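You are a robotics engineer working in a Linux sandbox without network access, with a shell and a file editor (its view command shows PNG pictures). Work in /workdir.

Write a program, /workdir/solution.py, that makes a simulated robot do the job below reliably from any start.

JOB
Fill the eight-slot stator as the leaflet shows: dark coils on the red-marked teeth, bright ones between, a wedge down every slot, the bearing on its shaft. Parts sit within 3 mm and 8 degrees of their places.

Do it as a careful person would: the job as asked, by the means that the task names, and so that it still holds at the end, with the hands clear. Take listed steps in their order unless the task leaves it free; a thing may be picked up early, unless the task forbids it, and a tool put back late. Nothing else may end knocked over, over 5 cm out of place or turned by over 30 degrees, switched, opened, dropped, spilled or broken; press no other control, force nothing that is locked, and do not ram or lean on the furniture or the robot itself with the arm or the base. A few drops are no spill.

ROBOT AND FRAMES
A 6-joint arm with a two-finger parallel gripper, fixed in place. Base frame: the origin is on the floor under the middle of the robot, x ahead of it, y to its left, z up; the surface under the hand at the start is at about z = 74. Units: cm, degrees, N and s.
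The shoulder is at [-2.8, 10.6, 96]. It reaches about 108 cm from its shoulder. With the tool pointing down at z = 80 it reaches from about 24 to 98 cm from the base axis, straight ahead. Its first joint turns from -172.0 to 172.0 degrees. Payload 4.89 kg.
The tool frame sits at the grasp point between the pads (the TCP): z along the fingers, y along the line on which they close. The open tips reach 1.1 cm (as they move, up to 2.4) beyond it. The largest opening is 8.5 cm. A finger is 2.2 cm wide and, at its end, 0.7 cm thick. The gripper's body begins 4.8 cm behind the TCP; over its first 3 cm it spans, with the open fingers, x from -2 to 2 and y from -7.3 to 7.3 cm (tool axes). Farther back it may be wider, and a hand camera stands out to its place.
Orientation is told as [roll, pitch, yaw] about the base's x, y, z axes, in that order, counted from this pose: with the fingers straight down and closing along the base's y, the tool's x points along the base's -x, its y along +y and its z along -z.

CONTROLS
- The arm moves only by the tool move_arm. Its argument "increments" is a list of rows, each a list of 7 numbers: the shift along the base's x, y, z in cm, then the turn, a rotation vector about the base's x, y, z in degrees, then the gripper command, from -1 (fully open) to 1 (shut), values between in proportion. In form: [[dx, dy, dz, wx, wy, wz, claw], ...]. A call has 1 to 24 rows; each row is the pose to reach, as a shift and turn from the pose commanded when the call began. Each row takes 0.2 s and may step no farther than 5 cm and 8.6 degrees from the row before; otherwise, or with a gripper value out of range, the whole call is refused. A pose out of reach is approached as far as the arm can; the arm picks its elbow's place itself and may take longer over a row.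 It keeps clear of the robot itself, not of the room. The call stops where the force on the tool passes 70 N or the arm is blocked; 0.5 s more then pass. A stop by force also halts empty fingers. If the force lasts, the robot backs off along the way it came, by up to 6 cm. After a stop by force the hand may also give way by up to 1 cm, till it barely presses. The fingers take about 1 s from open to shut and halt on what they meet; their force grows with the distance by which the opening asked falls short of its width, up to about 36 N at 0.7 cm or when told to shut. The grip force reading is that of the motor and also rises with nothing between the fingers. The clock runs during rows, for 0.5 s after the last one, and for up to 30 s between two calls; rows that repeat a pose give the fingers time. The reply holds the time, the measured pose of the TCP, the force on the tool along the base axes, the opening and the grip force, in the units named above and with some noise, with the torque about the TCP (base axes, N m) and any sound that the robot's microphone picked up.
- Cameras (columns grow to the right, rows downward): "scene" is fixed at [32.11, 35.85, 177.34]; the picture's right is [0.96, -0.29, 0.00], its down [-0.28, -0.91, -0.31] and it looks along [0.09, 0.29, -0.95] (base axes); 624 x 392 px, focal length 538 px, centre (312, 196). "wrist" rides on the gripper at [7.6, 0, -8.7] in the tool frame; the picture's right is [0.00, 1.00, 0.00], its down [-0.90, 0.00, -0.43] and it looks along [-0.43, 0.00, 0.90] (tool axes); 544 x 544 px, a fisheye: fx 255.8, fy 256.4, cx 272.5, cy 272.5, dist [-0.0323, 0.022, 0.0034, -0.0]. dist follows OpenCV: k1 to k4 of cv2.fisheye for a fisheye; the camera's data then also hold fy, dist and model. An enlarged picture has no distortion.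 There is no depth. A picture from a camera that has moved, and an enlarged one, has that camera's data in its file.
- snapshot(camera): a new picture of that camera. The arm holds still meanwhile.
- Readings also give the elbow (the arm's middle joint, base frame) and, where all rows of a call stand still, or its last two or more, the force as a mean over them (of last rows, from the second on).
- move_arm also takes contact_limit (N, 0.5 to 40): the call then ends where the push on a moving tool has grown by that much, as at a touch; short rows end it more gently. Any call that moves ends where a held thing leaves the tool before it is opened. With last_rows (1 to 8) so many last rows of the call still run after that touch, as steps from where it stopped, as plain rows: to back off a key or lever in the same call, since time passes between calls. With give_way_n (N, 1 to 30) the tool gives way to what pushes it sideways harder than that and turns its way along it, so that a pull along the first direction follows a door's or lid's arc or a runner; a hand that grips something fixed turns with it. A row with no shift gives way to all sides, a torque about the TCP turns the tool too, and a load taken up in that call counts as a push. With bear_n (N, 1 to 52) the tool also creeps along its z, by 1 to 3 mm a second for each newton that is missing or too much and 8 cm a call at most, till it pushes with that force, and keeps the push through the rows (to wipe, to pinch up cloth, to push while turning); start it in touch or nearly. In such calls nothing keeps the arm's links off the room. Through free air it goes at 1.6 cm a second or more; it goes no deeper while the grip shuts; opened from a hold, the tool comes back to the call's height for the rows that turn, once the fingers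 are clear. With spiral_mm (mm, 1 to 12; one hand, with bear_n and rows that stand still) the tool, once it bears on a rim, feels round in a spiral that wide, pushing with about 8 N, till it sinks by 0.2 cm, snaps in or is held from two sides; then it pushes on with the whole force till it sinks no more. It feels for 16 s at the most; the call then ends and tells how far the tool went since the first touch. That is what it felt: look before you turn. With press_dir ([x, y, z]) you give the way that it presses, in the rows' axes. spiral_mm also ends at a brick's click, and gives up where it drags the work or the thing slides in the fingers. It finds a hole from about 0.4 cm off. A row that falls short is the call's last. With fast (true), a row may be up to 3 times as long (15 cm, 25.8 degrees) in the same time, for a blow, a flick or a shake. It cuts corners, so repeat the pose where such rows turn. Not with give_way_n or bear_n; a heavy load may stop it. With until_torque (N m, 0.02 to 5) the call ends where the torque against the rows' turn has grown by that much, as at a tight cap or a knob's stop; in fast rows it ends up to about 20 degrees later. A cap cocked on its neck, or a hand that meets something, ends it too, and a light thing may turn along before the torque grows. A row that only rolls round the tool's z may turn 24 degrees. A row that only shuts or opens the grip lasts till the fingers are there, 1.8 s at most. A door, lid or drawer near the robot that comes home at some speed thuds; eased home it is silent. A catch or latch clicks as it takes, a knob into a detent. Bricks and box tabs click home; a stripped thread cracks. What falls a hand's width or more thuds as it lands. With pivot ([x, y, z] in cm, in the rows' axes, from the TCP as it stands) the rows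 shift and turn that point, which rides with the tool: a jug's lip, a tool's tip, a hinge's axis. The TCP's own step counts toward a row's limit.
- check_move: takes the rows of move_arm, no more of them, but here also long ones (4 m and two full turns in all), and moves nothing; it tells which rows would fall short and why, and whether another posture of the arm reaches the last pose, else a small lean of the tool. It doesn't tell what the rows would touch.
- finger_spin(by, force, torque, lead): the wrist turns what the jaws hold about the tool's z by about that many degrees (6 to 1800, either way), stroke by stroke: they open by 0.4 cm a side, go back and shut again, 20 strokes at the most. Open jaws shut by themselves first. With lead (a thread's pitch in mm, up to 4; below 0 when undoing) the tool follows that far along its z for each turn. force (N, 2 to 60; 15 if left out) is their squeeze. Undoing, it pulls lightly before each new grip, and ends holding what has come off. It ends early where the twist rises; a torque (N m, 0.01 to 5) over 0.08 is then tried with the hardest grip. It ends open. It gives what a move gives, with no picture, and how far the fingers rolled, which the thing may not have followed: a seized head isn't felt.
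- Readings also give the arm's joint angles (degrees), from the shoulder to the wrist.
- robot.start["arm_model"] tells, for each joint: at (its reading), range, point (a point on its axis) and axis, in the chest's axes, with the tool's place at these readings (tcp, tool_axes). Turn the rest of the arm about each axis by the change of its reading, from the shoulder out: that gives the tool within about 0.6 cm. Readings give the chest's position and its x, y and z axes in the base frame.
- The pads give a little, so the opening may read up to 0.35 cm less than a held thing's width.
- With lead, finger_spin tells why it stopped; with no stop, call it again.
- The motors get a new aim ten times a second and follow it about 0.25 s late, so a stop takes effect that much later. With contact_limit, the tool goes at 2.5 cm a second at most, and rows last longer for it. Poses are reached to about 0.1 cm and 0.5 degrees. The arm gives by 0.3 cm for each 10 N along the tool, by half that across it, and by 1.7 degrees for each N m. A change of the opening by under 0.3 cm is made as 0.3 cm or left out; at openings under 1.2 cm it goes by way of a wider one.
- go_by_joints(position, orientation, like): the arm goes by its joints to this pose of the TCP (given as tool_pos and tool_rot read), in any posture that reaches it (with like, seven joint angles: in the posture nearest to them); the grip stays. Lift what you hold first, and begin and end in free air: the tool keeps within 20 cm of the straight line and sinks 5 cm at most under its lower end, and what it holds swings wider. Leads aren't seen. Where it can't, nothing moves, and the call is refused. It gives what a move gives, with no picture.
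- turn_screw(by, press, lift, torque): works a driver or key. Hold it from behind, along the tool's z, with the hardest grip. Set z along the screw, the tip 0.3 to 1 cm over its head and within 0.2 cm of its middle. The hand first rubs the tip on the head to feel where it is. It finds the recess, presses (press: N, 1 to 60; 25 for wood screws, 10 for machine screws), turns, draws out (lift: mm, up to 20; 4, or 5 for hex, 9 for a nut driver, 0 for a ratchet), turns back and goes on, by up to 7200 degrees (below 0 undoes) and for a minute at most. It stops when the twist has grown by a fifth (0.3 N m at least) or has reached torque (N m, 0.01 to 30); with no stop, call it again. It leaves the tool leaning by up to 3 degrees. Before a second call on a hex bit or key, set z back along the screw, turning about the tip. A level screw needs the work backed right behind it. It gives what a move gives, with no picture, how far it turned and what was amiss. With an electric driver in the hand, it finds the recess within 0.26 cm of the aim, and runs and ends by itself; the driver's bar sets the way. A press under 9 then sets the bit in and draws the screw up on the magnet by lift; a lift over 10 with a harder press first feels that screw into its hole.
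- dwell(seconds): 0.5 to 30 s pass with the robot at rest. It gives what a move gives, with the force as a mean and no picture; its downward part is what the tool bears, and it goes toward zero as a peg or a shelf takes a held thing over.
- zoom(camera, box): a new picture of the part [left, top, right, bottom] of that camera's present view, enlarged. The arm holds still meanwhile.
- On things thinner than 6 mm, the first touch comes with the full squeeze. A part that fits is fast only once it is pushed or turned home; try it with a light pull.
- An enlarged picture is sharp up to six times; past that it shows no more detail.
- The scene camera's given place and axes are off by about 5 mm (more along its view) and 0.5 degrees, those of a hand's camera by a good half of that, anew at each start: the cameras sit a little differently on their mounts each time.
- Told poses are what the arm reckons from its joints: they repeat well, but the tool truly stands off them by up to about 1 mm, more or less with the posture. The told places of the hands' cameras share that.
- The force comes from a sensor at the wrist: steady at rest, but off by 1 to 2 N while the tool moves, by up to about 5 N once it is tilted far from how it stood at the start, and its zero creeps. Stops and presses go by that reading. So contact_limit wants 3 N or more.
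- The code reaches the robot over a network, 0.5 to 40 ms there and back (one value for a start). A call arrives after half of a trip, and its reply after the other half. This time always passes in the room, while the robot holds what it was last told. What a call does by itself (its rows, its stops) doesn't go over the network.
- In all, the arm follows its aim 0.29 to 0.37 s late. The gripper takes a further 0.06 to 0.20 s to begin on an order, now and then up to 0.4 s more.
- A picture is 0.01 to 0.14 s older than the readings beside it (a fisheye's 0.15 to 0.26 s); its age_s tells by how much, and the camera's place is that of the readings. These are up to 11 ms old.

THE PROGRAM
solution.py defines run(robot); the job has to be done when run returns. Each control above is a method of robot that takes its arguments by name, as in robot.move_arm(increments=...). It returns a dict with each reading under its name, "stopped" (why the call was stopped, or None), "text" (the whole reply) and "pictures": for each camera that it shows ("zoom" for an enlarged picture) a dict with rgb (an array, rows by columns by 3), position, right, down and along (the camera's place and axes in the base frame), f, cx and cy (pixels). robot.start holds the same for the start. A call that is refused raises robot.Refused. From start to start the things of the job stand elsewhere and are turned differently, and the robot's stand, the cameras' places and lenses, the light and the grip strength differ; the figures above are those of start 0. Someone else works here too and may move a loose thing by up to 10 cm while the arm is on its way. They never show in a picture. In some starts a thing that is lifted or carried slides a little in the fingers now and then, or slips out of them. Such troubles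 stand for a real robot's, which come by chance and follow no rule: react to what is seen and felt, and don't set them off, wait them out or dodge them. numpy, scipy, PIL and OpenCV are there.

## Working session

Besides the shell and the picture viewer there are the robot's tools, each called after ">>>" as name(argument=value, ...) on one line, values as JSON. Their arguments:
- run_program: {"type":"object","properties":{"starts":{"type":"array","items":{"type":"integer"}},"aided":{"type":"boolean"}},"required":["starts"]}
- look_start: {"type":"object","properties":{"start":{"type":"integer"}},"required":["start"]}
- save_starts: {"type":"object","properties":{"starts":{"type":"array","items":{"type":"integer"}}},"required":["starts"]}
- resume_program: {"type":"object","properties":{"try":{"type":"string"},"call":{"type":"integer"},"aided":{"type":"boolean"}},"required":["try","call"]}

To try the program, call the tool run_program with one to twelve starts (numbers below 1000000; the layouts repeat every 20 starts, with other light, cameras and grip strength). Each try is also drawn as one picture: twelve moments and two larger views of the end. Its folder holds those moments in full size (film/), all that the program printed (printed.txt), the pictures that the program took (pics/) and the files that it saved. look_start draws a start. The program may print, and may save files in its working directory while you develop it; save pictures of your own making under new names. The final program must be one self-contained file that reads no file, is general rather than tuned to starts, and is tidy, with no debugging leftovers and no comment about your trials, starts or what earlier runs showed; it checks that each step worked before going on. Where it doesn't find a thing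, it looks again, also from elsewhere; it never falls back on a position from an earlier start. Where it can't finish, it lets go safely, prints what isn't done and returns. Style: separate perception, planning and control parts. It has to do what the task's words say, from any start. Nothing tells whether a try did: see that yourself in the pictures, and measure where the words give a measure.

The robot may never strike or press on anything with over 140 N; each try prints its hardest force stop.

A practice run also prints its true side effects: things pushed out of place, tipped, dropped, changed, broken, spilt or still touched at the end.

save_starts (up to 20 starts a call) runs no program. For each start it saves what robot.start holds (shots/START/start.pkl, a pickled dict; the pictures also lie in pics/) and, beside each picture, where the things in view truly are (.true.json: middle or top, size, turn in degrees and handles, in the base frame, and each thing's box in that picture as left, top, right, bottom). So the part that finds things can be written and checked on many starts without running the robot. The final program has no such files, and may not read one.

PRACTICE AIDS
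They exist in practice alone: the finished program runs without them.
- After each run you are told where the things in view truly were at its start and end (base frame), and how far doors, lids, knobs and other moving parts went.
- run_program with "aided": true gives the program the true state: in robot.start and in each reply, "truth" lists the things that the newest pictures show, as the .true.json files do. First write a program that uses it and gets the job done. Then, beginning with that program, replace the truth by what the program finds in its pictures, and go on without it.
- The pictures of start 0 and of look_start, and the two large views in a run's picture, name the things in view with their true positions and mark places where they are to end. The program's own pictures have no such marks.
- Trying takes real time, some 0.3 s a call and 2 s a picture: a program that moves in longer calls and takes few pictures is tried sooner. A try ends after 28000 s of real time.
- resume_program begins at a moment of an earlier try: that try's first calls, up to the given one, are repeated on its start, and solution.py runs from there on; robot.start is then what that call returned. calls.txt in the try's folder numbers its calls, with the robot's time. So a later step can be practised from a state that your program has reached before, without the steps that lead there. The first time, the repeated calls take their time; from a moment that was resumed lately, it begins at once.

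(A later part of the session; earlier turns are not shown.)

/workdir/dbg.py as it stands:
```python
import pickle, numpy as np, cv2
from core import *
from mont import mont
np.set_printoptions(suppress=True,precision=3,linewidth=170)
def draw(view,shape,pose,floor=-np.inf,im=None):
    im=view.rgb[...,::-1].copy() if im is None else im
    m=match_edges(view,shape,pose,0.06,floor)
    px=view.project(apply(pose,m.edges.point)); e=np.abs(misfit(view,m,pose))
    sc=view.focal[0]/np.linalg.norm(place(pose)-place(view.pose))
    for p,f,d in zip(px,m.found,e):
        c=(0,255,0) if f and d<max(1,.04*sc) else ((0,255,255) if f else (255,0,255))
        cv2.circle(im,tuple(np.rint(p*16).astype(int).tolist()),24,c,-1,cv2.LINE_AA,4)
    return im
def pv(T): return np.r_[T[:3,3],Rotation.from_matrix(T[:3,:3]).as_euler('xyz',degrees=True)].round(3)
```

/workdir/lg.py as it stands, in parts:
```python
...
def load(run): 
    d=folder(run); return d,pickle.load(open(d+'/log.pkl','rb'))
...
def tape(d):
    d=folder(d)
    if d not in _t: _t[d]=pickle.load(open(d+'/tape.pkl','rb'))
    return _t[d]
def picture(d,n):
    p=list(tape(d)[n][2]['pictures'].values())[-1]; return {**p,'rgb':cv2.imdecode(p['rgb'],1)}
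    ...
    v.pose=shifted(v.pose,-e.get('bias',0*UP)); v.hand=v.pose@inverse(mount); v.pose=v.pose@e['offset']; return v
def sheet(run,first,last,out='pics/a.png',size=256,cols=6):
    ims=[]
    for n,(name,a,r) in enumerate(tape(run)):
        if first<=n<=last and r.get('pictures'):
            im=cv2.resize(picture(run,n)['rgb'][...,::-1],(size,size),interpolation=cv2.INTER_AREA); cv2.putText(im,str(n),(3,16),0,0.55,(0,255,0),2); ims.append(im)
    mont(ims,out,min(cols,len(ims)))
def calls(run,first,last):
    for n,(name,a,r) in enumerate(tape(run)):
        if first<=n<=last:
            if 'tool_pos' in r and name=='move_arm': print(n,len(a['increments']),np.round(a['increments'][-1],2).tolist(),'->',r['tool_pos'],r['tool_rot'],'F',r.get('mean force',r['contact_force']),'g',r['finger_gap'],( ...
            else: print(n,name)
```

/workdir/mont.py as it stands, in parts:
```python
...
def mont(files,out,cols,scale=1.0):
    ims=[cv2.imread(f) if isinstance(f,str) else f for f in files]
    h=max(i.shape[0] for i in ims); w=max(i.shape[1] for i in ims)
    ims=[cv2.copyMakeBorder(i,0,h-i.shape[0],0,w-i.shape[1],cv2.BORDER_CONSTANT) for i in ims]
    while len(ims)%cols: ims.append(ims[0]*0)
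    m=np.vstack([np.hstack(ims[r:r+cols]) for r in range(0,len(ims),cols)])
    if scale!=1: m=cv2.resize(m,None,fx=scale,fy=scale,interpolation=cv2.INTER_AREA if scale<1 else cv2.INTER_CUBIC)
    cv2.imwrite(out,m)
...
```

```bash
cd /workdir; cat src/g_job.py
```

```text
# ======================================================================================
# The job
# ======================================================================================

class GiveUp(Exception):
    """The job cannot be finished."""


class Blocked(GiveUp):
    """The arm does not get to a pose."""


class Job:
    """Fills the seats in the leaflet's order and checks each one."""

    CALIBRATION = [(0, 0, 0), (0, 0, 100), (22, 0, 0), (0, -25, 0), (-22, 0, 0), (0, 0, -100)]
    HOME_TOLERANCE = 0.2

    def __init__(self, robot):
        self.hand = Hand(robot)
        self.eyes = Eyes(robot, self.hand)
        self.arm = Arm(robot.start)
        self.room = self.planner = None
        self.seats = {}
        self.refuted = []

    def do(self):
        self.find_stator()
        self.survey()
        for kinds in (DARK_COIL, BRIGHT_COIL), (WEDGE, BEARING):
            for kind in kinds:
                self.fill(kind)
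            self.review(kinds)

    def open_seats(self, kind):
        filled = [seat.name for seat in self.room.seated] if self.room else []
        return [seat for seat in self.seats.values()
                if seat.kind is kind and seat.name not in filled]

    def known(self, kind):
        return [part for part in self.room.parts if part.kind is kind]

    def travel(self, goal, load=()):
        """Goes to a pose; if something is in the way, backs off and tries once higher up."""
        hand = self.hand
        for rise in (0, 8):
            start, gap = hand.aim, max(hand.gap, hand.opening)
            arrived = hand.move(*self.planner.route(start, goal, gap, load, rise), rest=2)
            distance, angle = separation(hand.pose, goal)
            if arrived and distance < 0.4 and angle < 1.5:
                return
            note('astray', distance=distance, angle=angle, goal=goal)
            hand.aim = hand.pose
            hand.move(shifted(between(hand.pose, start, 3.0, 10.0)[0], 2 * UP), step=1.0)
        self.room.barred.append(goal)
        raise Blocked('the arm cannot get to where it has to be')

    def look_from(self, eyes, point, radius, yaw=None, load=()):
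        """Close views of a point with the hand camera at each of the places `eyes`."""
        yaw = heading(self.room.bench[:, 0]) if yaw is None else yaw
        views = []
        for eye in eyes:
            self.travel(self.planner.vantage(eye, yaw, self.hand.opening), load)
            views.append(self.eyes.close(point, radius))
        return views

    # ---------------------------------------------------------------- the stator

    def set_scene(self, stator):
        outward = self.arm.bearing_of(stator)
        bench = frame(*(place(stator) - STATOR_HEIGHT * UP),
                      yaw=outward + (heading(stator[:, 0]) - outward + 45) % 90 - 45)
        self.room = Room(stator, bench)
        self.planner = Planner(self.arm, self.room, place(self.eyes.mount))

    def set_stator(self, stator):
        def roominess(seat):
            """Seats to the near left and right have most room, so they are kept for last."""
            return -abs(abs(wrap(heading(seat.outward) - heading(self.room.bench[:, 0]))) - 115)

        self.room.set_stator(stator)
        seats = {seat.name: seat for seat in seats_of(stator)}
        order = self.seats or sorted(seats, key=lambda name: roominess(seats[name]))
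        self.seats = {name: seats[name] for name in order}
        self.room.seated = [seats[seat.name] for seat in self.room.seated]

    def stator_sightings(self):
        """Rough poses of the stator, from the first pictures and then from other places."""
        yield spot_stator(self.eyes.first)
        for swing in (45, 70, 25):
            goal = frame(*self.arm.base[:2], TABLE_Z + 42, yaw=swing) @ frame(45)
            self.hand.move(frame(*place(self.hand.aim)[:2], goal[2, 3],
                                 yaw=heading(self.hand.aim[:, 0])), goal, rest=2)
            yield spot_stator([self.eyes.wide(), self.eyes.scene()])

    def find_stator(self):
        """Measures the stator and, on it, the hand camera's true place."""
        for rough in filter(None, self.stator_sightings()):
            near, views, fits = rough.pose, [], []
            for attitude in self.CALIBRATION:
                self.set_scene(near)
                self.travel(self.planner.calibration_pose(attitude))
                view = self.eyes.close(place(near), 7.5 if fits else 9.5)
                found = fit_stator(view, place(near))
                if found:
                    views.append(view)
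                    fits.append(found)
                    near = fits[0].pose
                elif not fits:
                    break
            if len(fits) >= 5:
                stator, offset, error = calibrate(views, fits)
                if error < 1.0:
                    self.eyes.offset = offset
                    self.eyes.align()
                    self.set_scene(shifted(stator, -self.eyes.bias))
                    self.set_stator(self.room.stator)
                    note('stator', pose=self.room.stator, offset=offset, bias=self.eyes.bias, mount=self.eyes.mount, error=error, s=[f.support for f in fits])
                    return
        raise GiveUp('the stator was not found')

    def stator_stays(self):
        """Whether the stator is about where it was; follows it if enough of it shows."""
        stator = self.room.stator
        view = self.eyes.close(place(stator), 7.5)
        found = follow_stator(view, stator)
        note('stays', seen=found.support, old=support(view, STATOR, stator, tolerance=0.1), off=inverse(stator) @ found.pose)
        if found.support > 0.35:
            self.set_stator(found.pose)
            return True
        return support(view, STATOR, stator, tolerance=0.1) > 0.1

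    def track_stator(self, load=()):
        """Measures the stator again from above, in case it has been pushed."""
        stator = self.room.stator
        for radius, within in ((7.5, 1.5), (19, 12), (7.5, 1.5)):
            view, = self.look_from([place(stator) + 21 * UP], place(stator), radius, load=load)
            found = refit_stator(view, stator, within)
            stator = stator if found is None else found
            if found is not None and within < 2:
                self.set_stator(stator)
                return view
        raise GiveUp('the stator is no longer seen')

    # ---------------------------------------------------------------- finding parts

    def overhead(self, centre, radius):
        """Two views from high over a place, the one from the robot's side first."""
        views = []
        for ahead in (-4, 10):
            pose = frame(*centre[:2], self.room.table + 30, yaw=heading(self.room.bench[:, 0]))
            pose = pose @ frame(ahead)
            while self.room.clearance(pose, MAX_GAP) < 2.5 and pose[2, 3] < self.room.table + 42:
                pose = shifted(pose, UP)
            self.travel(self.planner.drawn_in(pose))
            views.append(self.eyes.close(centre, radius))
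        return views

    def survey(self):
        """Finds the leaflet, the trays and the parts that stand ready."""
        room = self.room
        self.hand.opening = MAX_GAP
        self.travel(self.planner.drawn_in(room.bench @ frame(6, 0, 36)))
        leaflet = find_leaflet(self.eyes.wide(), place(room.bench))
        if leaflet:
            room.add_leaflet(*leaflet)
        parts = []
        for side in (-26, 0, 26):
            centre = apply(room.bench, (2, side, TRAY_FLOOR))
            views = self.overhead(centre, 17)
            for kind in filter(self.open_seats, KINDS):
                parts += find_parts(views, kind, kind.rests[:1], centre, 24, 10, 0.6)
        room.parts = [part for part in room.parts if abs(part.pose[2, 2]) < 0.95]
        parts = distinct(p for p in parts if self.is_new(p) and apart(p, self.refuted, 1.0))
        note('survey', leaflet=leaflet, parts=[(p.kind.name, p.pose, p.support) for p in parts])
        for kind in KINDS:
            room.parts += [part for part in parts if part.kind is kind][:self.lacking(kind)]
        room.trays = []
        room.add_tray(self.known(DARK_COIL) + self.known(BRIGHT_COIL))
        room.add_tray(self.known(WEDGE))

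    def lacking(self, kind):
        return max(0, len(self.open_seats(kind)) - len(self.known(kind)))

    def is_new(self, part, views=()):
        room = self.room
        return (room.may_hold(part) and apart(part, room.parts, 1.5)
                and apart(part, room.seated, 1.2)
                and not any(room.hides(part, place(view.pose)) for view in views))

    def lookouts(self, near):
        """Places to search, each with its size and two views of it; `near` comes first."""
        room = self.room
        if near is not None:
            centre = np.r_[near[:2], room.table + TRAY_FLOOR]
            yield centre, 13, self.overhead(centre, 13)
        for ahead, side in ((2, 0), (2, -26), (2, 26), (-18, -15), (-18, 15)):
            centre = apply(room.bench, (ahead, side, TRAY_FLOOR))
            yield centre, 17, self.overhead(centre, 17)
        for turn in (180, 90, -90, 0):
            outward = frame(*room.middle, yaw=heading(room.bench[:, 0]) + turn)
            centre = apply(outward, (5, 0, TRAY_FLOOR))
            eyes = [apply(outward, (16, side, 24)) for side in (-5, 5)]
            yield centre, 7, self.look_from(eyes, centre, 9)

    def search(self, kind, near=None):
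        """Looks, however they lie, for the parts of a kind that are still lacking."""
        if not self.lacking(kind):
            return
        tried = []
        self.hand.opening = MAX_GAP
        for centre, radius, views in self.lookouts(near):
            hints = find_parts(views, kind, kind.rests, centre, 1.3 * radius, 10, 0.4)
            if level_distance(centre, self.room.middle) < radius:
                top = place(self.room.stator) + 0.6 * UP
                hints += find_parts(views, kind, kind.rests, top, 8, 10, 0.4)
            hints = distinct(h for h in hints if self.is_new(h, views) and apart(h, tried))
            note('search', hints=[(h.pose, h.support) for h in hints])
            for hint in hints[:3]:
                tried.append(hint)
                self.room.parts += filter(None, [self.examine(hint)])
                if not self.lacking(kind):
                    return

    def examine(self, hint, yaw=None):
        """The part's exact pose from two close views, or None if it is not there."""
        point = place(hint.pose)
        yaw = heading(self.room.bench[:, 0]) if yaw is None else yaw
        over = frame(*point, yaw=yaw)
        if level_distance(point, self.room.middle) < 11 and point[2] < self.room.table + 7:
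            over = frame(*point, yaw=heading(self.room.middle - point))
        aside = min((apply(over, (-6, side, 19)) for side in (-7, 7)),
                    key=lambda eye: level_distance(eye, self.arm.base))
        views = self.look_from([aside, apply(over, (-7.6, 0, 16.5))], point, 4.5, yaw)
        part = measure_part(views[::-1], hint)
        note('examine', kind=hint.kind.name, was=hint.pose, found=[(part.pose, part.support)] if part else [])
        return part if part and part.support > 0.55 and self.is_new(part, views) else None

    # ---------------------------------------------------------------- one kind of part

    def fill(self, kind):
        def urgency(part):
            """Parts astray come first, unless they had to be put off; then the nearest."""
            on_stator = foot_of(part)[2] > self.room.table + 6
            return (sum(not apart(part, [other]) for other in put_off), not on_stator,
                    abs(part.pose[2, 2]) > 0.95, level_distance(place(part.pose), self.arm.base))

        put_off = []
        for _ in range(4 * len(self.open_seats(kind)) + 12):
            if not self.open_seats(kind):
                return
            if not self.known(kind):
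                self.search(kind)
            if not self.known(kind):
                raise GiveUp(f'no further {kind.name} was found')
            part = min(self.known(kind), key=urgency)
            self.room.parts = [other for other in self.room.parts if other is not part]
            if not self.advance(part, self.open_seats(kind)):
                if not apart(part, put_off):
                    self.make_room(part)
                put_off.append(part)
        if self.open_seats(kind):
            raise GiveUp(f'a {kind.name} would not go to its place')

    def make_room(self, part):
        """Stands aside a neighbour that keeps the fingers from a part."""
        neighbour = self.planner.hindrance(part)
        note('room', neighbour=neighbour and neighbour.pose)
        if neighbour:
            self.room.parts = [other for other in self.room.parts if other is not neighbour]
            self.advance(neighbour, self.planner.table_seats(neighbour.kind))

    def advance(self, hint, seats):
        """Brings a part a step nearer to one of the seats; False if it stays where it was."""
        kind = hint.kind
        plan = self.planner.to_seats(grips_on(hint), seats)
        self.hand.opening = plan.grip.gap if plan else 5.0
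        part = self.examine(hint, heading(plan.grip.pose[:, 1]) - 90 if plan else None)
        if part is None:
            note('gone')
            self.refuted.append(hint)
            self.survey()
            self.search(kind, place(hint.pose))
            return True
        plan = self.planner.next_move(part, seats)
        note('plan', part=part.pose, plan=plan and (plan.grip.pose, plan.grip.axis, plan.hold, plan.seat.name, hand_at_seat(plan)))
        try:
            if plan is None or not self.pick(part, plan):
                self.room.parts.append(part)
                return False
            self.room.touched = []
            self.deliver(plan, part)
        except Slipped:
            note('lost')
            self.recover(kind, plan.seat.name)
        return True

    def deliver(self, plan, part):
        """Brings the held part to its seat or, failing that, puts it down."""
        try:
            if plan.seat.name is None:
                return self.put_down(plan)
            if self.install(plan):
                return None
        except Blocked:
            if self.hand.held_width is None:
                raise
        back = plan._replace(seat=table_seat(part.kind, part.pose), alike=np.eye(4))
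        return self.put_down(self.planner.to_table(plan) or back)

    def recover(self, kind, seat_name):
        """Finds a part again that has slipped out of the fingers."""
        where, seat = place(self.hand.pose), self.seats.get(seat_name)
        self.hand.shift(4 * UP, step=1.5)
        if seat and level_distance(where, place(seat.pose)) < 4.5:
            out = self.inspect(seat)
            if out is not None and self.finish(seat, out):
                return
        self.search(kind, where)

    # ---------------------------------------------------------------- handling

    def pick(self, part, plan):
        hand, grasp, width = self.hand, plan.grip.pose, plan.grip.width
        ready, above = approach_to(grasp)
        hand.opening = gap = plan.grip.gap
        try:
            self.travel(ready)
        except Blocked:
            return False
        left = hand.feel(above, 0.5) + 1.5
        if left < 1.6 and half_height(part.kind, part.pose) < 0.3:
            # A flat wedge is gripped with the tips level with what it lies on.
            left = hand.feel(shifted(grasp, -0.6 * UP), 0.08) - 0.6
            hand.shift((tip_length(width) - tip_length(gap)) * grasp[2, 2] * UP)
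        elif left < 1.6:
            left = hand.feel(grasp, 0.25)
        if left > 0.35:
            self.room.add_touch(hand.pose, gap)
        elif not hand.grip(width):
            hand.open(gap)
        note('grip', ok=hand.held_width is not None, left=left)
        if hand.aim[2, 3] < above[2, 3]:
            hand.move(above, step=hand.SLOW)
        hand.move(ready, step=2.0)
        return hand.held_width is not None

    def carry(self, plan):
        """Brings the part up to its seat; gives the plan for how it is held, and if it slid."""
        kind = plan.seat.kind
        self.travel(shifted(hand_at_seat(plan), plan.seat.wait), load_of(plan))
        view = self.eyes.close(place(self.hand.pose @ plan.hold), 3.7)
        hold, slid = measure_hold(view, kind, plan.hold)
        note('held', kind=kind.name, hold=plan.hold, found=hold, slid=slid)
        # Of a wedge held by its faces the camera sees only the edge: too little to tell a slide.
        if slid and kind is WEDGE and plan.grip.axis == 1:
            return plan, True
        return plan._replace(hold=hold), False

    def put_down(self, plan):
        hand, width, seat = self.hand, plan.grip.width, plan.seat
        pose = hand_at_seat(self.carry(plan)[0])
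        hand.move(shifted(pose, 2.0 * UP), step=1.0)
        left = hand.feel(shifted(pose, -0.6 * UP), 0.1)
        note('down', left=left)
        hand.open(width + SPARE)
        if seat.kind is WEDGE and plan.grip.axis == 1:
            # Shutting once more squares the wedge up, so that it stays standing.
            hand.grip(width)
            hand.open(width + SPARE)
        hand.move(*approach_to(hand.aim)[::-1], step=1.0)
        self.room.parts.append(Part(seat.kind, seat.pose, 1.0))

    def install(self, plan):
        """Leads the held part into its seat, feeling for the opening; False if it stays held."""
        hand = self.hand
        for attempt, offset in enumerate(entry_offsets(plan.seat)):
            plan, unsure = self.carry(plan)
            if attempt == 2 or not self.stator_stays():
                self.track_stator(load_of(plan))
                plan = plan._replace(seat=self.seats[plan.seat.name])
                if not self.planner.can_bring(plan):
                    return False
                plan, unsure = self.carry(plan)
                self.stator_stays()
            if unsure:
                return False
            plan = plan._replace(seat=self.seats[plan.seat.name])
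            seat, (depth, enough) = plan.seat, entry_depth(plan)
            home = shifted(hand_at_seat(plan), apply(frame(yaw=heading(seat.outward)), offset))
            hand.move(shifted(home, (seat.mouth + 0.8) * seat.way), step=1.2)
            hand.move(shifted(home, (seat.mouth + 0.2) * seat.way))
            hand.press(shifted(home, depth * seat.way), 6.0)
            out = (place(hand.pose) - place(home)) @ seat.way
            note('enter', out=out, ok=bool(out < enough))
            if out < enough:
                self.release(plan, out)
                return True
            hand.move(shifted(hand.aim, (seat.mouth + 0.8 - out) * seat.way), step=hand.SLOW)
        return False

    def release(self, plan, out):
        """Lets go of a part that has entered its seat, and sees it home."""
        hand, seat = self.hand, plan.seat
        hand.open(plan.grip.width + (SPARE if seat.way[2] else 0.6))
        hand.shift(3.2 * UP, step=1.0)
        if not self.finish(seat, out):
            self.search(seat.kind, place(seat.pose))

    def finish(self, seat, out):
        """Pushes a part home until both touch and sight say that it is; False if it is gone."""
        for force in (5.0, 10.0, 18.0, 28.0):
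            felt = out
            if seat.kind is not BEARING or out > self.HOME_TOLERANCE:
                felt = self.push_home(seat, out, force)
            out = felt
            if felt is None or seat.way[2]:
                seen = self.inspect(seat)
                if seen is None:
                    return False
                out = seen if felt is None or seen > felt + 0.3 else felt
            if out <= self.HOME_TOLERANCE:
                self.room.seated.append(seat)
                return True
        raise GiveUp(f'the {seat.kind.name} on {seat.name} does not go home')

    def push_home(self, seat, out, force):
        """Pushes with the shut tips, or grips the bearing; tells how far out it felt a stop."""
        hand, width = self.hand, 2 * BEARING_HALF[1]
        home = self.planner.pushing_pose(seat, hand.aim)
        start = shifted(home, max(out, 0.0) * seat.way)
        if seat.kind is BEARING:
            hand.opening = width + SPARE
            self.hover(shifted(home, (seat.mouth + 1.5) * UP))
            hand.feel(start, 0.3)
            met = hand.grip(width) and hand.press(shifted(home, -1.2 * UP), force)
        else:
            hand.opening = 0.0
            start = shifted(start, 0.35 * seat.way)
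            self.hover(shifted(start, 1.4 * UP))
            met = hand.feel(start, 0.35) < 0.2 and (
                out > 0.3 and hand.press(shifted(home, 0.3 * seat.way), force)
                or hand.press(shifted(home, -0.5 * seat.way), force, 0.12))
        felt = (place(hand.pose) - place(home)) @ seat.way
        note('felt', out=felt, met=bool(met))
        if seat.kind is BEARING:
            hand.open(width + SPARE)
        back = shifted(hand.aim, 0.6 * met * seat.way)
        hand.move(back, shifted(back, 4 * UP), step=1.0)
        return felt if met else None

    def hover(self, pose):
        """Goes to a pose just over the work: straight if it is near, else by way of higher up."""
        distance, angle = separation(self.hand.aim, pose)
        if distance > 6 or angle > 20:
            self.hand.shift(3 * UP)
            self.travel(shifted(pose, 3 * UP))
        self.hand.move(pose, step=1.5, rest=2)

    # ---------------------------------------------------------------- checking

    def inspect(self, seat):
        """How far the part on a seat stands out, or None if two pairs of views show none there."""
        self.hand.opening = 6.0
        yaw = heading(self.hand.aim[:, 1]) - 90
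        outward = seat.outward if seat.outward.any() else -frame(yaw=yaw)[:3, 0]
        over = frame(*place(seat.pose), yaw=heading(outward))
        for side in (2, -4):
            eyes = apply(over, [(0, -side, 19), (7, side, 19)])
            views = self.look_from(eyes, place(seat.pose) + 0.7 * seat.way, 4.5, yaw)
            out = measure_seating(views, seat)
            if out is not None:
                return out
        return None

    def review(self, kinds):
        """Checks from above that the parts still sit home, and mends what does not."""
        self.hand.opening = MAX_GAP
        views = [self.track_stator()]
        top = place(self.room.stator)
        if kinds[0] is WEDGE:
            views += self.look_from([top + self.room.bench[:3, :3] @ (-5, 5, 21)], top, 7.5)
        for seat in list(self.seats.values()):
            if any(seat.kind is kind for kind in kinds):
                out = measure_seating(views, seat)
                if out is None or out > self.HOME_TOLERANCE:
                    out = self.inspect(seat)
                if out is None or out > self.HOME_TOLERANCE:
                    self.room.seated = [s for s in self.room.seated if s.name != seat.name]
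                    if out is not None:
                        self.finish(seat, out)
        for kind in kinds:
            self.fill(kind)

    def withdraw(self):
        """Lets go of what is held, at a touch, and takes the hand away from the work."""
        hand = self.hand
        try:
            if hand.held_width:
                hand.feel(shifted(hand.aim, (self.room.table - hand.aim[2, 3]) * UP), 0.3)
                hand.open(hand.held_width + SPARE)
        except Slipped:
            pass
        hand.shift(5 * UP, step=1.5)
        if self.room:
            hand.opening = MAX_GAP
            self.travel(self.planner.drawn_in(self.room.bench @ frame(-12, 0, 34)))


def run(robot):
    job = Job(robot)
    try:
        job.do()
    except (GiveUp, Slipped, robot.Refused) as reason:
        print(f'Stopped: {str(reason) or "a part slipped"}')
    try:
        job.withdraw()
    except (GiveUp, robot.Refused) as reason:
        print(f'The hand could not withdraw: {reason}')
    missing = [f'{kind.name} on {seat.name}' for kind in KINDS for seat in job.open_seats(kind)]
    if missing or not job.seats:
        print('Not done:', ', '.join(missing) or 'the whole job')
    else:
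        print('The stator is filled.')
```

```bash
cd /workdir; for s in 1 3; do echo "== $s"; python3 rep2.py 021_start$s we | uniq -f1 | cut -c1-150 | head -50; done
```

```text
== 1

642 we(-1.6 -20.9 2.7 up009) 1.00 e0.3 >slot8 a1 l0/0 g0.27 F LOST657 f0.1
680 we(-1.6 -30.9 2.8 up009) 1.00 e0.2 >slot2 a1 l0/0 g0.27 F LOST687 s3
696 we(15.6 -3.4 0.2 up090) 0.91 e0.2
700 we(15.6 -3.4 0.2 up090) 0.92 e0.1 >tab a0 l0/0 g3.83 dn0.6
719 we(-15.9 -6.0 0.1 up090) 0.87 e0.3 >slot7 a0 l54/41 g3.83 slid in2.6 slid dn0.6
751 we(-15.8 -6.3 1.6 up009) 0.97 e0.3 >slot2 a1 l0/0 g0.27 in1.5 f0.1.
843 we(5.4 -25.9 2.6 up009) 1.00 e0.4 >slot5 a1 l0/0 g0.27 F LOST851 s1
860 we(-8.9 -20.2 0.2 up091) 0.88 e0.1
864 we(-8.9 -20.3 0.1 up090) 0.79 e0.2 >slot5 a0 l46/44 g3.83 in1.8 in1.8 in1.8 in2.1 in1.8 f0.1
970 we(5.4 -31.0 2.7 up009) 1.00 e0.3 >slot4 a1 l0/0 g0.27 F LOST977 s1
986 we(-8.3 -22.2 0.1 up090) 0.91 e0.2
990 we(-8.4 -22.2 0.1 up090) 0.85 e0.2 >slot4 a0 l30/60 g3.83 slid in1.4 f-0.1 s4
1048 we(-9.5 0.0 0.1 up090) 0.95 e0.2
1052 we(-9.6 0.0 0.2 up090) 0.92 e0.1 >slot4 a0 l30/60 g3.83 in2.1 slid in1.3 f-0.0 s4
1121 we(-5.3 10.0 1.9 up009) 0.99 e9.0
1125 we(-5.3 10.0 1.6 up009) 0.99 e9.0 NOPLAN
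1129 we(5.4 -21.0 2.8 up009) 0.99 e9.0 >slot4 a1 l0/0 g0.27 in1.6 f0.1.
1219 we(-5.3 10.0 1.7 up009) 0.99 e9.0 NOPLAN ROOM
1223 we(-5.3 10.0 1.6 up009) 0.98 e9.0 NOPLAN ROOM
1227 we(-5.2 10.0 1.6 up009) 1.00 e9.0 NOPLAN ROOM
1231 we(-5.3 10.0 1.7 up009) 0.99 e9.0 NOPLAN ROOM
1235 we(-5.3 10.0 1.6 up009) 0.99 e9.0 NOPLAN ROOM
1239 we(-5.3 10.0 1.7 up009) 0.99 e9.0 NOPLAN ROOM
1243 we(-5.2 10.0 1.4 up009) 0.99 e9.0 NOPLAN ROOM
1247 we(-5.3 10.0 1.6 up009) 1.00 e9.0 NOPLAN ROOM
1251 we(-5.3 10.0 1.7 up009) 1.00 e9.0 NOPLAN ROOM
1255 we(-5.2 10.0 1.7 up009) 1.00 e9.0 NOPLAN ROOM
1259 we(-5.3 10.0 1.6 up009) 0.99 e9.0 NOPLAN ROOM
1263 we(-5.3 10.0 1.6 up009) 1.00 e9.0 NOPLAN ROOM
1267 we(-5.3 10.0 1.7 up009) 1.00 e9.0 NOPLAN ROOM
1271 we(-5.3 10.0 1.6 up009) 1.00 e9.0 NOPLAN ROOM
1275 we(-5.3 10.0 1.8 up009) 0.99 e9.0 NOPLAN ROOM
1279 we(-5.2 10.0 1.6 up009) 0.99 e9.0 NOPLAN ROOM
1283 we(-5.3 10.0 1.7 up009) 0.99 e9.0 NOPLAN ROOM
1287 we(-5.3 10.0 1.7 up009) 0.95 e9.0 NOPLAN ROOM
1291 we(-5.3 10.0 1.7 up009) 1.00 e9.0 NOPLAN ROOM
1295 we(-5.3 10.0 1.5 up009) 0.99 e9.0 NOPLAN ROOM
1299 we(-5.3 10.0 1.7 up009) 1.00 e9.0 NOPLAN ROOM
1315 we(-5.3 10.0 1.6 up009) 1.00 e9.0 NOPLAN ROOM
1323 we(-5.3 10.0 1.7 up009) 0.99 e9.0 NOPLAN ROOM
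1331 we(-5.3 10.0 1.7 up009) 1.00 e9.0 NOPLAN ROOM FAILED
== 3

655 we(-1.5 -21.0 2.7 up009) 1.00 e0.1 >slot1 a1 l0/0 g0.28 F LOST662 s6
671 we(5.7 -6.5 0.2 up091) 0.81 e0.2
675 we(5.7 -6.6 0.3 up091) 0.76 e0.2 >slot2 a0 l30/53 g3.84 in1.9 in2.0 in2.0 in2.0 in1.9 in2.1 in2.1 dn0.4
780 we(5.7 -6.6 0.3 up091) 0.78 e0.2 >slot2 a0 l30/53 g3.84 in2.0 in2.0 LOST815 s2
824 we(-2.7 5.4 1.6 up019) 1.00 e0.2
828 we(-1.5 -25.9 2.8 up009) 0.99 e0.2 >slot1 a1 l0/0 g0.28 F LOST834 s2
843 we(-1.5 -26.0 3.2 up409) 0.91 e0.2
847 we(-1.4 -26.0 3.1 up309) 0.95 e0.1 >slot1 a1 l16/7 g0.28 in0.8 f-0.0
892 we(-1.5 -15.9 2.6 up009) 0.99 e0.2 >slot8 a1 l0/1 g0.28 F LOST899 s5
908 we(6.2 -9.7 0.2 up090) 0.74 e0.2
912 we(6.3 -9.7 0.1 up090) 0.74 e0.1 >tab a2 l8/8 g3.21 LOST921 s1
930 we(-11.7 -2.6 0.0 up090) 0.94 e0.1
934 we(-11.7 -2.6 0.0 up090) 0.94 e0.1 >tab a0 l8/8 g3.84 dn0.5
954 we(-16.0 -5.7 0.2 up091) 0.88 e0.2 >slot7 a0 l54/42 g3.84 slid in1.9 in2.0 LOST993 s2
1002 we(5.5 -16.0 2.8 up009) 1.00 e0.1
1006 we(17.9 -11.5 -0.4 up009) 1.00 e9.0 s3
1014 we(12.0 16.4 0.3 up091) 0.84 e0.2
1018 we(12.0 16.4 0.2 up091) 0.86 e0.2 >tab a0 l0/7 g3.84 LOST1025 s1
1035 we(-17.1 -6.1 0.2 up090) 0.93 e0.1
1039 we(-17.1 -6.1 0.1 up090) 0.92 e0.1 >tab a0 l0/1 g3.84 dn0.6
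1059 we(-16.0 -5.7 0.1 up090) 0.89 e0.2 >slot7 a0 l54/42 g3.84 slid in1.5 f-0.0
1107 we(-1.5 -30.9 2.8 up009) 1.00 e0.2 >slot8 a1 l0/0 g0.28 F LOST1126 f-0.0
1150 we(-2.7 5.4 1.6 up019) 1.00 e0.2 NOPLAN
1154 we(5.5 -21.0 2.7 up009) 1.00 e0.2 >slot2 a1 l0/0 g0.28 F LOST1161 s3
1171 we(11.2 2.4 0.2 up091) 0.87 e0.2
1175 we(11.3 2.4 0.1 up091) 0.89 e0.1 >tab a0 l8/2 g3.84 LOST1186 s2
1196 we(-15.4 -5.7 0.1 up090) 0.80 e0.1
1200 we(-15.4 -5.7 0.1 up090) 0.87 e0.1 >slot2 a0 l30/60 g3.84 in2.1 LOST1221 s4
1238 we(16.0 6.1 0.1 up090) 0.88 e0.2
1242 we(16.0 6.1 0.1 up090) 0.83 e0.2 >tab a2 l1/0 g3.21 dn0.5
1261 we(-16.0 -5.8 0.1 up090) 0.87 e0.1 >slot2 a0 l30/60 g3.84 in2.0 in2.0 in2.0 in2.1 in2.0 in2.1 in2.1 dn0.5
1370 we(-16.1 -5.7 0.1 up090) 0.85 e0.1 >slot2 a0 l30/60 g3.84 in2.1 in2.1 in2.0 in2.0 in2.1 in2.0 in1.9 dn0.5
1479 we(-16.1 -5.7 0.0 up090) 0.85 e0.1 >slot2 a0 l30/60 g3.84 in2.0 in2.0 in2.1 in2.0 in2.1 in2.1 in1.9 dn0.5
1586 we(-16.1 -5.7 0.0 up090) 0.88 e0.1 >slot2 a0 l30/60 g3.84 in2.1 in2.1 in2.1 in2.1 in2.1 in2.1 in2.1 dn0.5
1689 we(-16.1 -5.7 0.0 up090) 0.88 e0.2 >slot2 a0 l30/60 g3.84 in2.1 in2.1 in2.1 in2.1 in2.0 in2.1 in2.0 dn0.5
1798 we(-16.1 -5.7 0.1 up090) 0.85 e0.1 >slot2 a0 l30/60 g3.84 LOST1807 s1
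1816 we(-9.9 7.8 0.1 up090) 0.87 e0.1
1820 we(-9.9 7.8 0.1 up090) 0.89 e0.1 >tab a0 l0/0 g3.84 dn0.5
1841 we(-15.9 -5.8 0.0 up090) 0.89 e0.1 >slot2 a0 l38/52 g3.84 LOST1850 s3
1859 we(2.9 6.6 1.8 up901) 0.97 e0.1
1863 we(2.9 6.6 1.8 up901) 0.95 e0.1 NOPLAN..
1959 we(5.5 -31.0 2.7 up009) 1.00 e0.1 >slot5 a1 l0/0 g0.28 F LOST1966 s2
1975 we(5.6 -30.9 2.7 up019) 0.98 e0.1
1979 we(5.6 -30.9 2.7 up019) 0.90 e0.2 >slot5 a1 l11/2 g0.32 in1.4 f-0.0
2025 we(2.9 6.6 1.9 up901) 0.96 e0.1 NOPLAN ROOM
2029 we(-2.7 5.4 1.6 up019) 1.00 e0.1 NOPLAN ROOM
2033 we(2.9 6.6 1.9 up901) 0.96 e0.2 NOPLAN
2037 we(2.9 6.6 1.8 up901) 0.96 e0.1 NOPLAN ROOM
2041 we(-2.7 5.3 1.6 up019) 1.00 e0.1 NOPLAN ROOM
```

```bash
cd /workdir; cat > t21.py <<'E'
from lg import *
ims=[]
for run,ns in (('021_start1',[1123,1125]),('021_start3',[822,824,1861,1863]),('021_start9',[1100,1102])):
    for n in ns:
        t=tape(run)
        while not t[n][2].get('pictures'): n-=1
        im=cv2.resize(picture(run,n)['rgb'][...,::-1],(380,380),interpolation=cv2.INTER_AREA); cv2.putText(im,run[4:]+' '+str(n),(3,16),0,0.55,(0,255,0),2); ims.append(im)
mont(ims,'pics/a.png',4)
E
python3 t21.py; for s in 9 16 13; do echo "== $s"; python3 rep2.py 021_start$s we | uniq -f1 | cut -c1-130 | awk '{k=$2 $3; if(!(k in s && /NOPLAN/)) print; if(/NOPLAN/) s[k]=1}' | head -32; done
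```

```text
== 9

545 we(-1.4 -16.0 2.7 up009) 1.00 e0.1 >slot1 a1 l0/0 g0.29 F LOST552 s4
561 we NONE
569 we NONE s4
577 we NONE
581 we(13.1 -13.5 1.0 up076) 0.65 e8.2
585 we(13.5 -11.2 -0.1 up176) 0.83 e9.0 GONE s3
607 we(6.2 -15.1 2.5 up735) 0.53 e1.2
611 we(17.9 -11.3 -0.3 up009) 1.00 e9.0
615 we NONE s2
623 we(12.4 -13.9 1.3 up840) 0.55 e7.3
627 we(12.7 -13.9 0.1 up048) 0.63 e8.0 GONE
645 we(-1.6 -20.9 2.8 up009) 0.93 e0.1 >slot1 a1 l3/0 g0.29 in1.4 f0.1
689 we(-1.5 -26.0 2.8 up009) 0.94 e0.1 >slot8 a1 l4/1 g0.29 F LOST696 s2
705 we(12.3 -14.7 1.3 up090) 0.86 e0.1
709 we(12.3 -14.7 1.3 up090) 0.81 e0.1 >slot2 a0 l38/52 g3.83 slid in1.9 in1.9 in1.9 in2.1 in1.9 in1.9 in2.1 slid dn0.9
824 we(-16.1 -5.1 0.1 up090) 0.83 e0.1 >slot7 a0 l54/36 g3.83 in1.9 in1.9 in1.9 in1.9 in1.5 f0.1
932 we(-1.5 -31.0 2.8 up009) 1.00 e0.0 >slot8 a1 l0/0 g0.29 F LOST939 s4
948 we(6.1 -9.8 0.1 up090) 0.86 e0.1
952 we(6.1 -9.8 0.1 up090) 0.85 e0.1 >tab a2 l16/19 MISS0.1.
1011 we(5.5 -21.0 2.9 up009) 0.99 e0.1 >slot2 a1 l0/0 g0.29 slid dn0.7.
1078 we(5.5 -26.0 2.8 up009) 1.00 e0.1 >slot4 a1 l0/0 g0.29 F LOST1085 s2
1102 we(-13.5 -6.4 1.5 up009) 0.91 e9.0
1106 we(-13.5 -6.4 1.5 up009) 0.93 e9.0 NOPLAN
1110 we(5.6 -31.0 2.8 up009) 1.00 e9.0 >slot4 a1 l0/0 g0.29 in2.0 in1.4 f0.1
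1169 we(16.7 -10.2 0.0 up518) 0.61 e9.0 GONE s2
1191 we(7.6 -10.3 0.2 up090) 0.90 e9.0
1195 we(7.6 -10.3 0.1 up090) 0.85 e9.0 GONE s4
1217 we(5.1 -1.9 8.7 up009) 1.00 e9.0
1221 we(16.1 -10.5 -0.2 up058) 1.00 e9.0
1225 we(15.7 -9.8 1.9 up805) 0.50 e9.0 s4
1233 we(6.5 14.8 1.6 up090) 0.43 e9.0
== 16

691 we(-1.7 -15.9 2.8 up009) 0.93 e0.1 >slot8 a1 l0/0 g0.29 F LOST698 s2
707 we(7.5 -9.1 0.0 up090) 0.86 e0.2
711 we(7.4 -9.2 0.2 up090) 0.77 e0.1 >tab a2 l0/0 g3.2 slid dn0.2
732 we(-15.8 -4.9 -0.0 up090) 0.87 e0.2 >tab a0 l4/4 MISS0.1
744 we(-1.7 -30.9 2.5 up009) 0.83 e0.3 >slot8 a1 l0/0 g0.29 F LOST761 s2
778 we NONE
782 we NONE s3
791 we(5.1 2.2 8.8 up009) 0.97 e0.1
795 we NONE
799 we(-2.9 15.1 2.1 up076) 0.57 e9.0
803 we(-3.1 14.6 1.3 up841) 0.52 e9.0 GONE s1
825 we(-3.8 14.8 2.3 up039) 0.50 e9.0 s3
833 we(-3.6 14.7 2.3 up840) 0.54 e9.0
837 we(6.4 14.7 2.0 up090) 0.46 e9.0
842 we NONE s3
851 we(13.8 -9.7 -0.5 up009) 0.65 e9.0
855 we(16.0 -11.4 1.2 up465) 0.58 e9.0
859 we(17.3 -11.1 -0.8 up238) 0.91 e9.0 GONE s2
881 we(17.6 -11.4 -0.1 up009) 1.00 e9.0
885 we(16.1 -10.3 0.9 up815) 0.53 e9.0 s2
893 we(6.4 14.7 2.0 up090) 0.40 e9.0
897 we(4.9 2.6 10.4 up248) 0.68 e1.6
901 we(5.6 2.3 9.1 up832) 1.00 e0.6 GONE s3
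923 we(17.6 -11.2 0.1 up910) 0.67 e9.0
927 we NONE
931 we NONE s3
939 we(-3.6 14.7 2.3 up840) 0.51 e9.0
943 we NONE
947 we(4.9 2.8 10.5 up148) 0.77 e1.8
951 we(5.7 2.9 8.3 up833) 0.95 e1.2 NOPLAN
955 we(5.5 2.0 9.4 up844) 0.76 e0.8 GONE
== 13

634 we(-1.0 -26.2 2.7 up009) 0.83 e0.2 >slot1 a1 l0/0 g0.28 F LOST640 s1
649 we(-0.9 -26.0 3.1 up309) 0.83 e0.2
653 we(-1.0 -26.1 3.2 up309) 0.94 e0.1 >slot1 a1 l16/7 g0.32 in1.8 f1.8 f1.7 f1.7 f1.6 FAILED
```

View /workdir/pics/a.png

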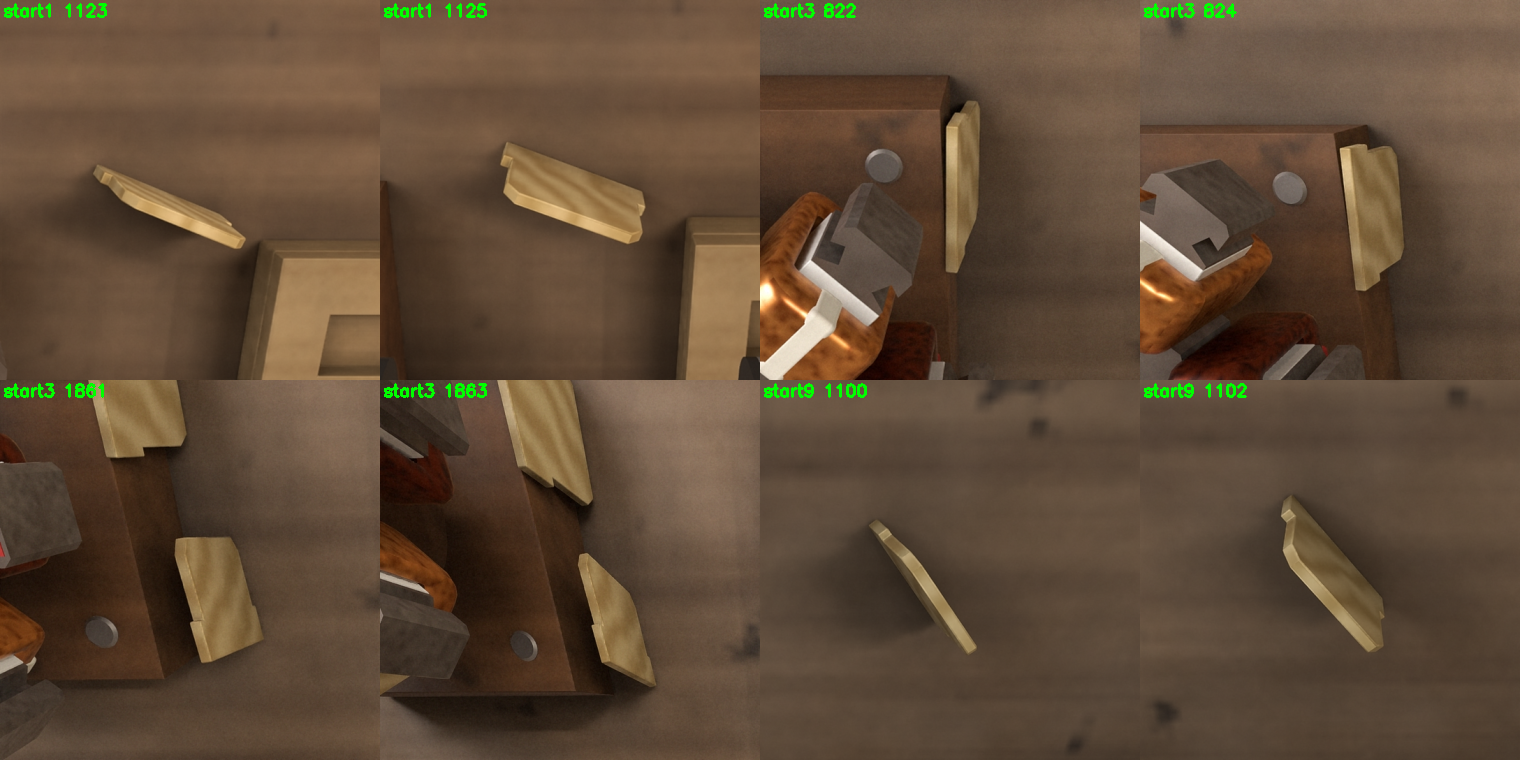

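```bash
cd /workdir; cat > t22.py <<'E'
from lg import *
for run,a,b in (('021_start3',915,921),('021_start3',1021,1025),('021_start3',1179,1186),('021_start3',1801,1807),('021_start9',955,961)):
    print(run); calls(run,a,b)
E
python3 t22.py | cut -c1-210; for s in 1 3 9 13 16; do python3 - <<E
from lg import *
d,L=load('021_start$s')
print($s,[ (e['call']) for i,e in enumerate(L) if e['tag']=='lost' and L[i-1]['tag']!='forced'], len([e for e in L if e['tag']=='grip' and e['ok']]), max(t[2].get('grasp_force',0) for t in tape(d)))
E
done
```

```text
021_start3
915 21 [-0.0, 0.0, -1.63, -0.0, -0.0, 0.0, 0.08] -> [43.52, 54.52, 76.4] [-0.3, 8.1, -54.4] F [-0.2, 0.3, 1.8] g 3.92  
916 6 [0.0, 0.0, -0.47, -0.0, -0.0, 0.0, 0.08] -> [43.53, 54.52, 76.41] [-0.3, 8.1, -54.4] F [0.1, 0.4, 0.8] g 3.92 stopped in row 4: the force on the tool changed by as much a 
917 1 [-0.0, 0.0, 0.07, -0.0, -0.0, 0.0, 0.08] -> [43.53, 54.52, 76.41] [-0.4, 8.1, -54.4] F [0.1, 0.3, 0.0] g 3.92  
918 3 [0.0, 0.0, 0.0, 0.0, -0.0, 0.0, 1.0] -> [43.5, 54.49, 76.48] [-0.4, 8.1, -54.4] F [0.32, 0.43, 0.59] g 3.21  
919 3 [0.0, -0.0, 1.45, 0.0, -0.0, 0.0, 1.0] -> [43.5, 54.47, 77.83] [-0.4, 8.1, -54.4] F [0.8, -0.2, -1.1] g 3.21  
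920 2 [0.34, -0.44, 3.96, -0.0, 0.0, 0.0, 1.0] -> [43.82, 54.09, 81.82] [-0.4, 8.1, -54.4] F [0.7, 0.2, -0.8] g 3.21  
921 21 [-18.77, -13.14, -2.4, 0.43, -0.09, 119.23, 1.0] -> [35.36, 46.64, 85.96] [0.0, 7.7, 16.5] F [0.6, 0.4, -0.3] g 0.0 stopped in row 11: the held thing left the tool; the command 
021_start3
1021 7 [0.0, 0.0, -1.5, -0.0, 0.0, -0.0, -0.06] -> [29.68, 77.7, 76.17] [0.3, 0.0, 70.1] F [0.1, -0.1, 0.2] g 4.52  
1022 3 [0.0, 0.0, -0.0, -0.0, 0.0, 0.0, 1.0] -> [29.71, 77.72, 76.28] [0.2, 0.0, 70.1] F [0.44, -0.34, 1.77] g 3.84  
1023 3 [-0.0, -0.0, 1.5, 0.0, -0.0, 0.0, 1.0] -> [29.69, 77.7, 77.69] [0.1, 0.0, 70.1] F [-0.4, -0.2, -0.9] g 3.84  
1024 2 [0.03, -0.01, 4.0, -0.0, 0.0, -0.0, 1.0] -> [29.7, 77.71, 81.67] [0.1, 0.0, 70.1] F [0.4, 0.0, -0.7] g 3.84  
1025 21 [-5.34, -36.08, -2.44, 7.03, 2.42, 84.62, 1.0] -> [24.38, 41.62, 79.38] [0.1, -6.7, 155.0] F [-0.3, -0.7, -0.3] g 0.0 stopped in row 20: the held thing left the tool; the command 
021_start3
1179 3 [0.0, 0.0, 0.0, 0.0, -0.0, 0.0, 1.0] -> [38.75, 67.65, 76.43] [-0.4, 7.9, 80.9] F [-0.35, -0.9, 2.59] g 3.84  
1180 3 [0.0, -0.0, 1.5, 0.0, -0.0, -0.0, 1.0] -> [38.73, 67.63, 77.79] [-0.4, 8.0, 80.9] F [0.4, -0.4, -0.4] g 3.84  
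1181 2 [0.06, 0.55, 3.96, 0.0, -0.0, 0.0, 1.0] -> [38.83, 68.16, 81.74] [-0.4, 8.0, 80.9] F [-0.1, -0.6, -0.2] g 3.84  
1182 23 [-14.68, -26.46, -2.32, 5.86, 3.53, 73.97, 1.0] -> [24.08, 41.71, 79.46] [-0.1, 1.8, 155.0] F [0.95, -0.26, -0.25] g 3.79  
1183 zoom
1184 1 [-0.06, 0.07, -0.86, -0.8, -0.4, -0.96, 1.0] -> [24.13, 41.76, 78.56] [0.6, 2.1, 154.1] F [0.2, -0.8, 0.1] g 3.79  
1185 21 [0.0, 0.0, -2.02, -0.0, -0.0, 0.0, 1.0] -> [24.13, 41.76, 76.6] [0.6, 2.1, 154.0] F [-0.2, -0.6, 0.9] g 3.79  
1186 6 [0.0, 0.0, -0.58, -0.0, -0.0, 0.0, 1.0] -> [24.18, 41.86, 76.71] [0.4, 2.1, 154.0] F [1.2, 0.6, 1.1] g 0.84 stopped in row 3: the held thing left the tool; the commande 
021_start3
1801 21 [0.0, 0.0, -1.63, -0.0, 0.0, -0.0, -0.13] -> [23.77, 41.74, 76.36] [-0.4, -30.1, -24.8] F [0.9, -1.0, 0.9] g 4.8  
1802 6 [0.0, 0.0, -0.47, -0.0, 0.0, -0.0, -0.13] -> [23.77, 41.75, 76.34] [-0.4, -30.1, -24.8] F [1.2, -0.8, 1.5] g 4.84 stopped in row 3: the force on the tool changed by as much a 
1803 1 [-0.0, 0.0, 0.12, -0.0, 0.0, 0.0, -0.13] -> [23.76, 41.75, 76.44] [-0.4, -30.1, -24.8] F [1.2, -1.3, 0.7] g 4.84  
1804 3 [-0.0, 0.0, 0.0, 0.0, 0.0, 0.0, 1.0] -> [23.75, 41.75, 76.48] [-0.4, -30.1, -24.8] F [0.89, -1.16, 1.15] g 3.84  
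1805 3 [0.0, 0.0, 1.53, -0.0, -0.0, 0.0, 1.0] -> [23.75, 41.74, 77.99] [-0.4, -30.1, -24.8] F [0.7, -1.5, -0.1] g 3.84  
1806 2 [-1.81, 0.86, 3.46, 0.0, 0.0, 0.0, 1.0] -> [22.02, 42.57, 81.41] [-0.4, -30.1, -24.8] F [1.2, -1.3, 0.2] g 3.84  
1807 21 [3.31, 20.22, 7.57, -42.84, 69.4, 91.98, 1.0] -> [21.02, 46.57, 89.07] [-1.7, -21.0, -10.2] F [1.1, -1.1, 0.0] g 0.43 stopped in row 5: the held thing left the tool; the commande 
021_start9
955 21 [0.0, 0.0, -1.63, 0.0, -0.0, -0.0, -0.07] -> [64.29, 7.2, 76.46] [-0.9, 16.1, -105.7] F [-1.0, -0.1, 0.9] g 4.61 stopped in row 21: the force on the tool changed by as much  
956 1 [0.0, 0.0, 0.15, 0.0, 0.0, -0.0, -0.07] -> [64.27, 7.19, 76.57] [-1.0, 16.1, -105.7] F [-0.4, -0.6, -0.2] g 4.61  
957 3 [0.0, 0.0, 0.0, 0.0, -0.0, -0.0, 1.0] -> [64.32, 7.1, 76.91] [-0.9, 16.0, -105.8] F [-1.98, -1.15, 5.98] g 0.0  
958 2 [0.0, 0.0, 0.0, 0.0, 0.0, -0.0, -0.07] -> [64.29, 7.09, 76.9] [-1.0, 16.1, -105.8] F [-0.41, -0.52, -0.04] g 4.55  
959 2 [-0.0, -0.0, 1.28, 0.0, 0.0, -0.0, -0.07] -> [64.25, 7.22, 77.85] [-1.0, 16.1, -105.8] F [-0.4, -0.5, -1.2] g 4.55  
960 2 [-0.24, -1.08, 3.84, 0.0, 0.0, -0.0, -0.07] -> [64.01, 6.19, 81.75] [-0.9, 16.1, -105.8] F [-0.6, -0.8, -1.2] g 4.55  
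961 21 [-4.38, -2.12, 5.42, -7.94, -8.11, 115.53, 0.7] -> [59.66, 4.06, 87.1] [-0.3, 6.5, 10.2] F [-0.2, -0.2, -0.9] g 1.24  
1 [] 35 37.8
3 [288, 370, 390, 815, 921, 993, 1025, 1186, 1221, 1807, 1850, 2152] 56 35.7
9 [] 37 28.9
13 [212, 475, 495] 24 29.7
16 [1046] 43 38.6
```

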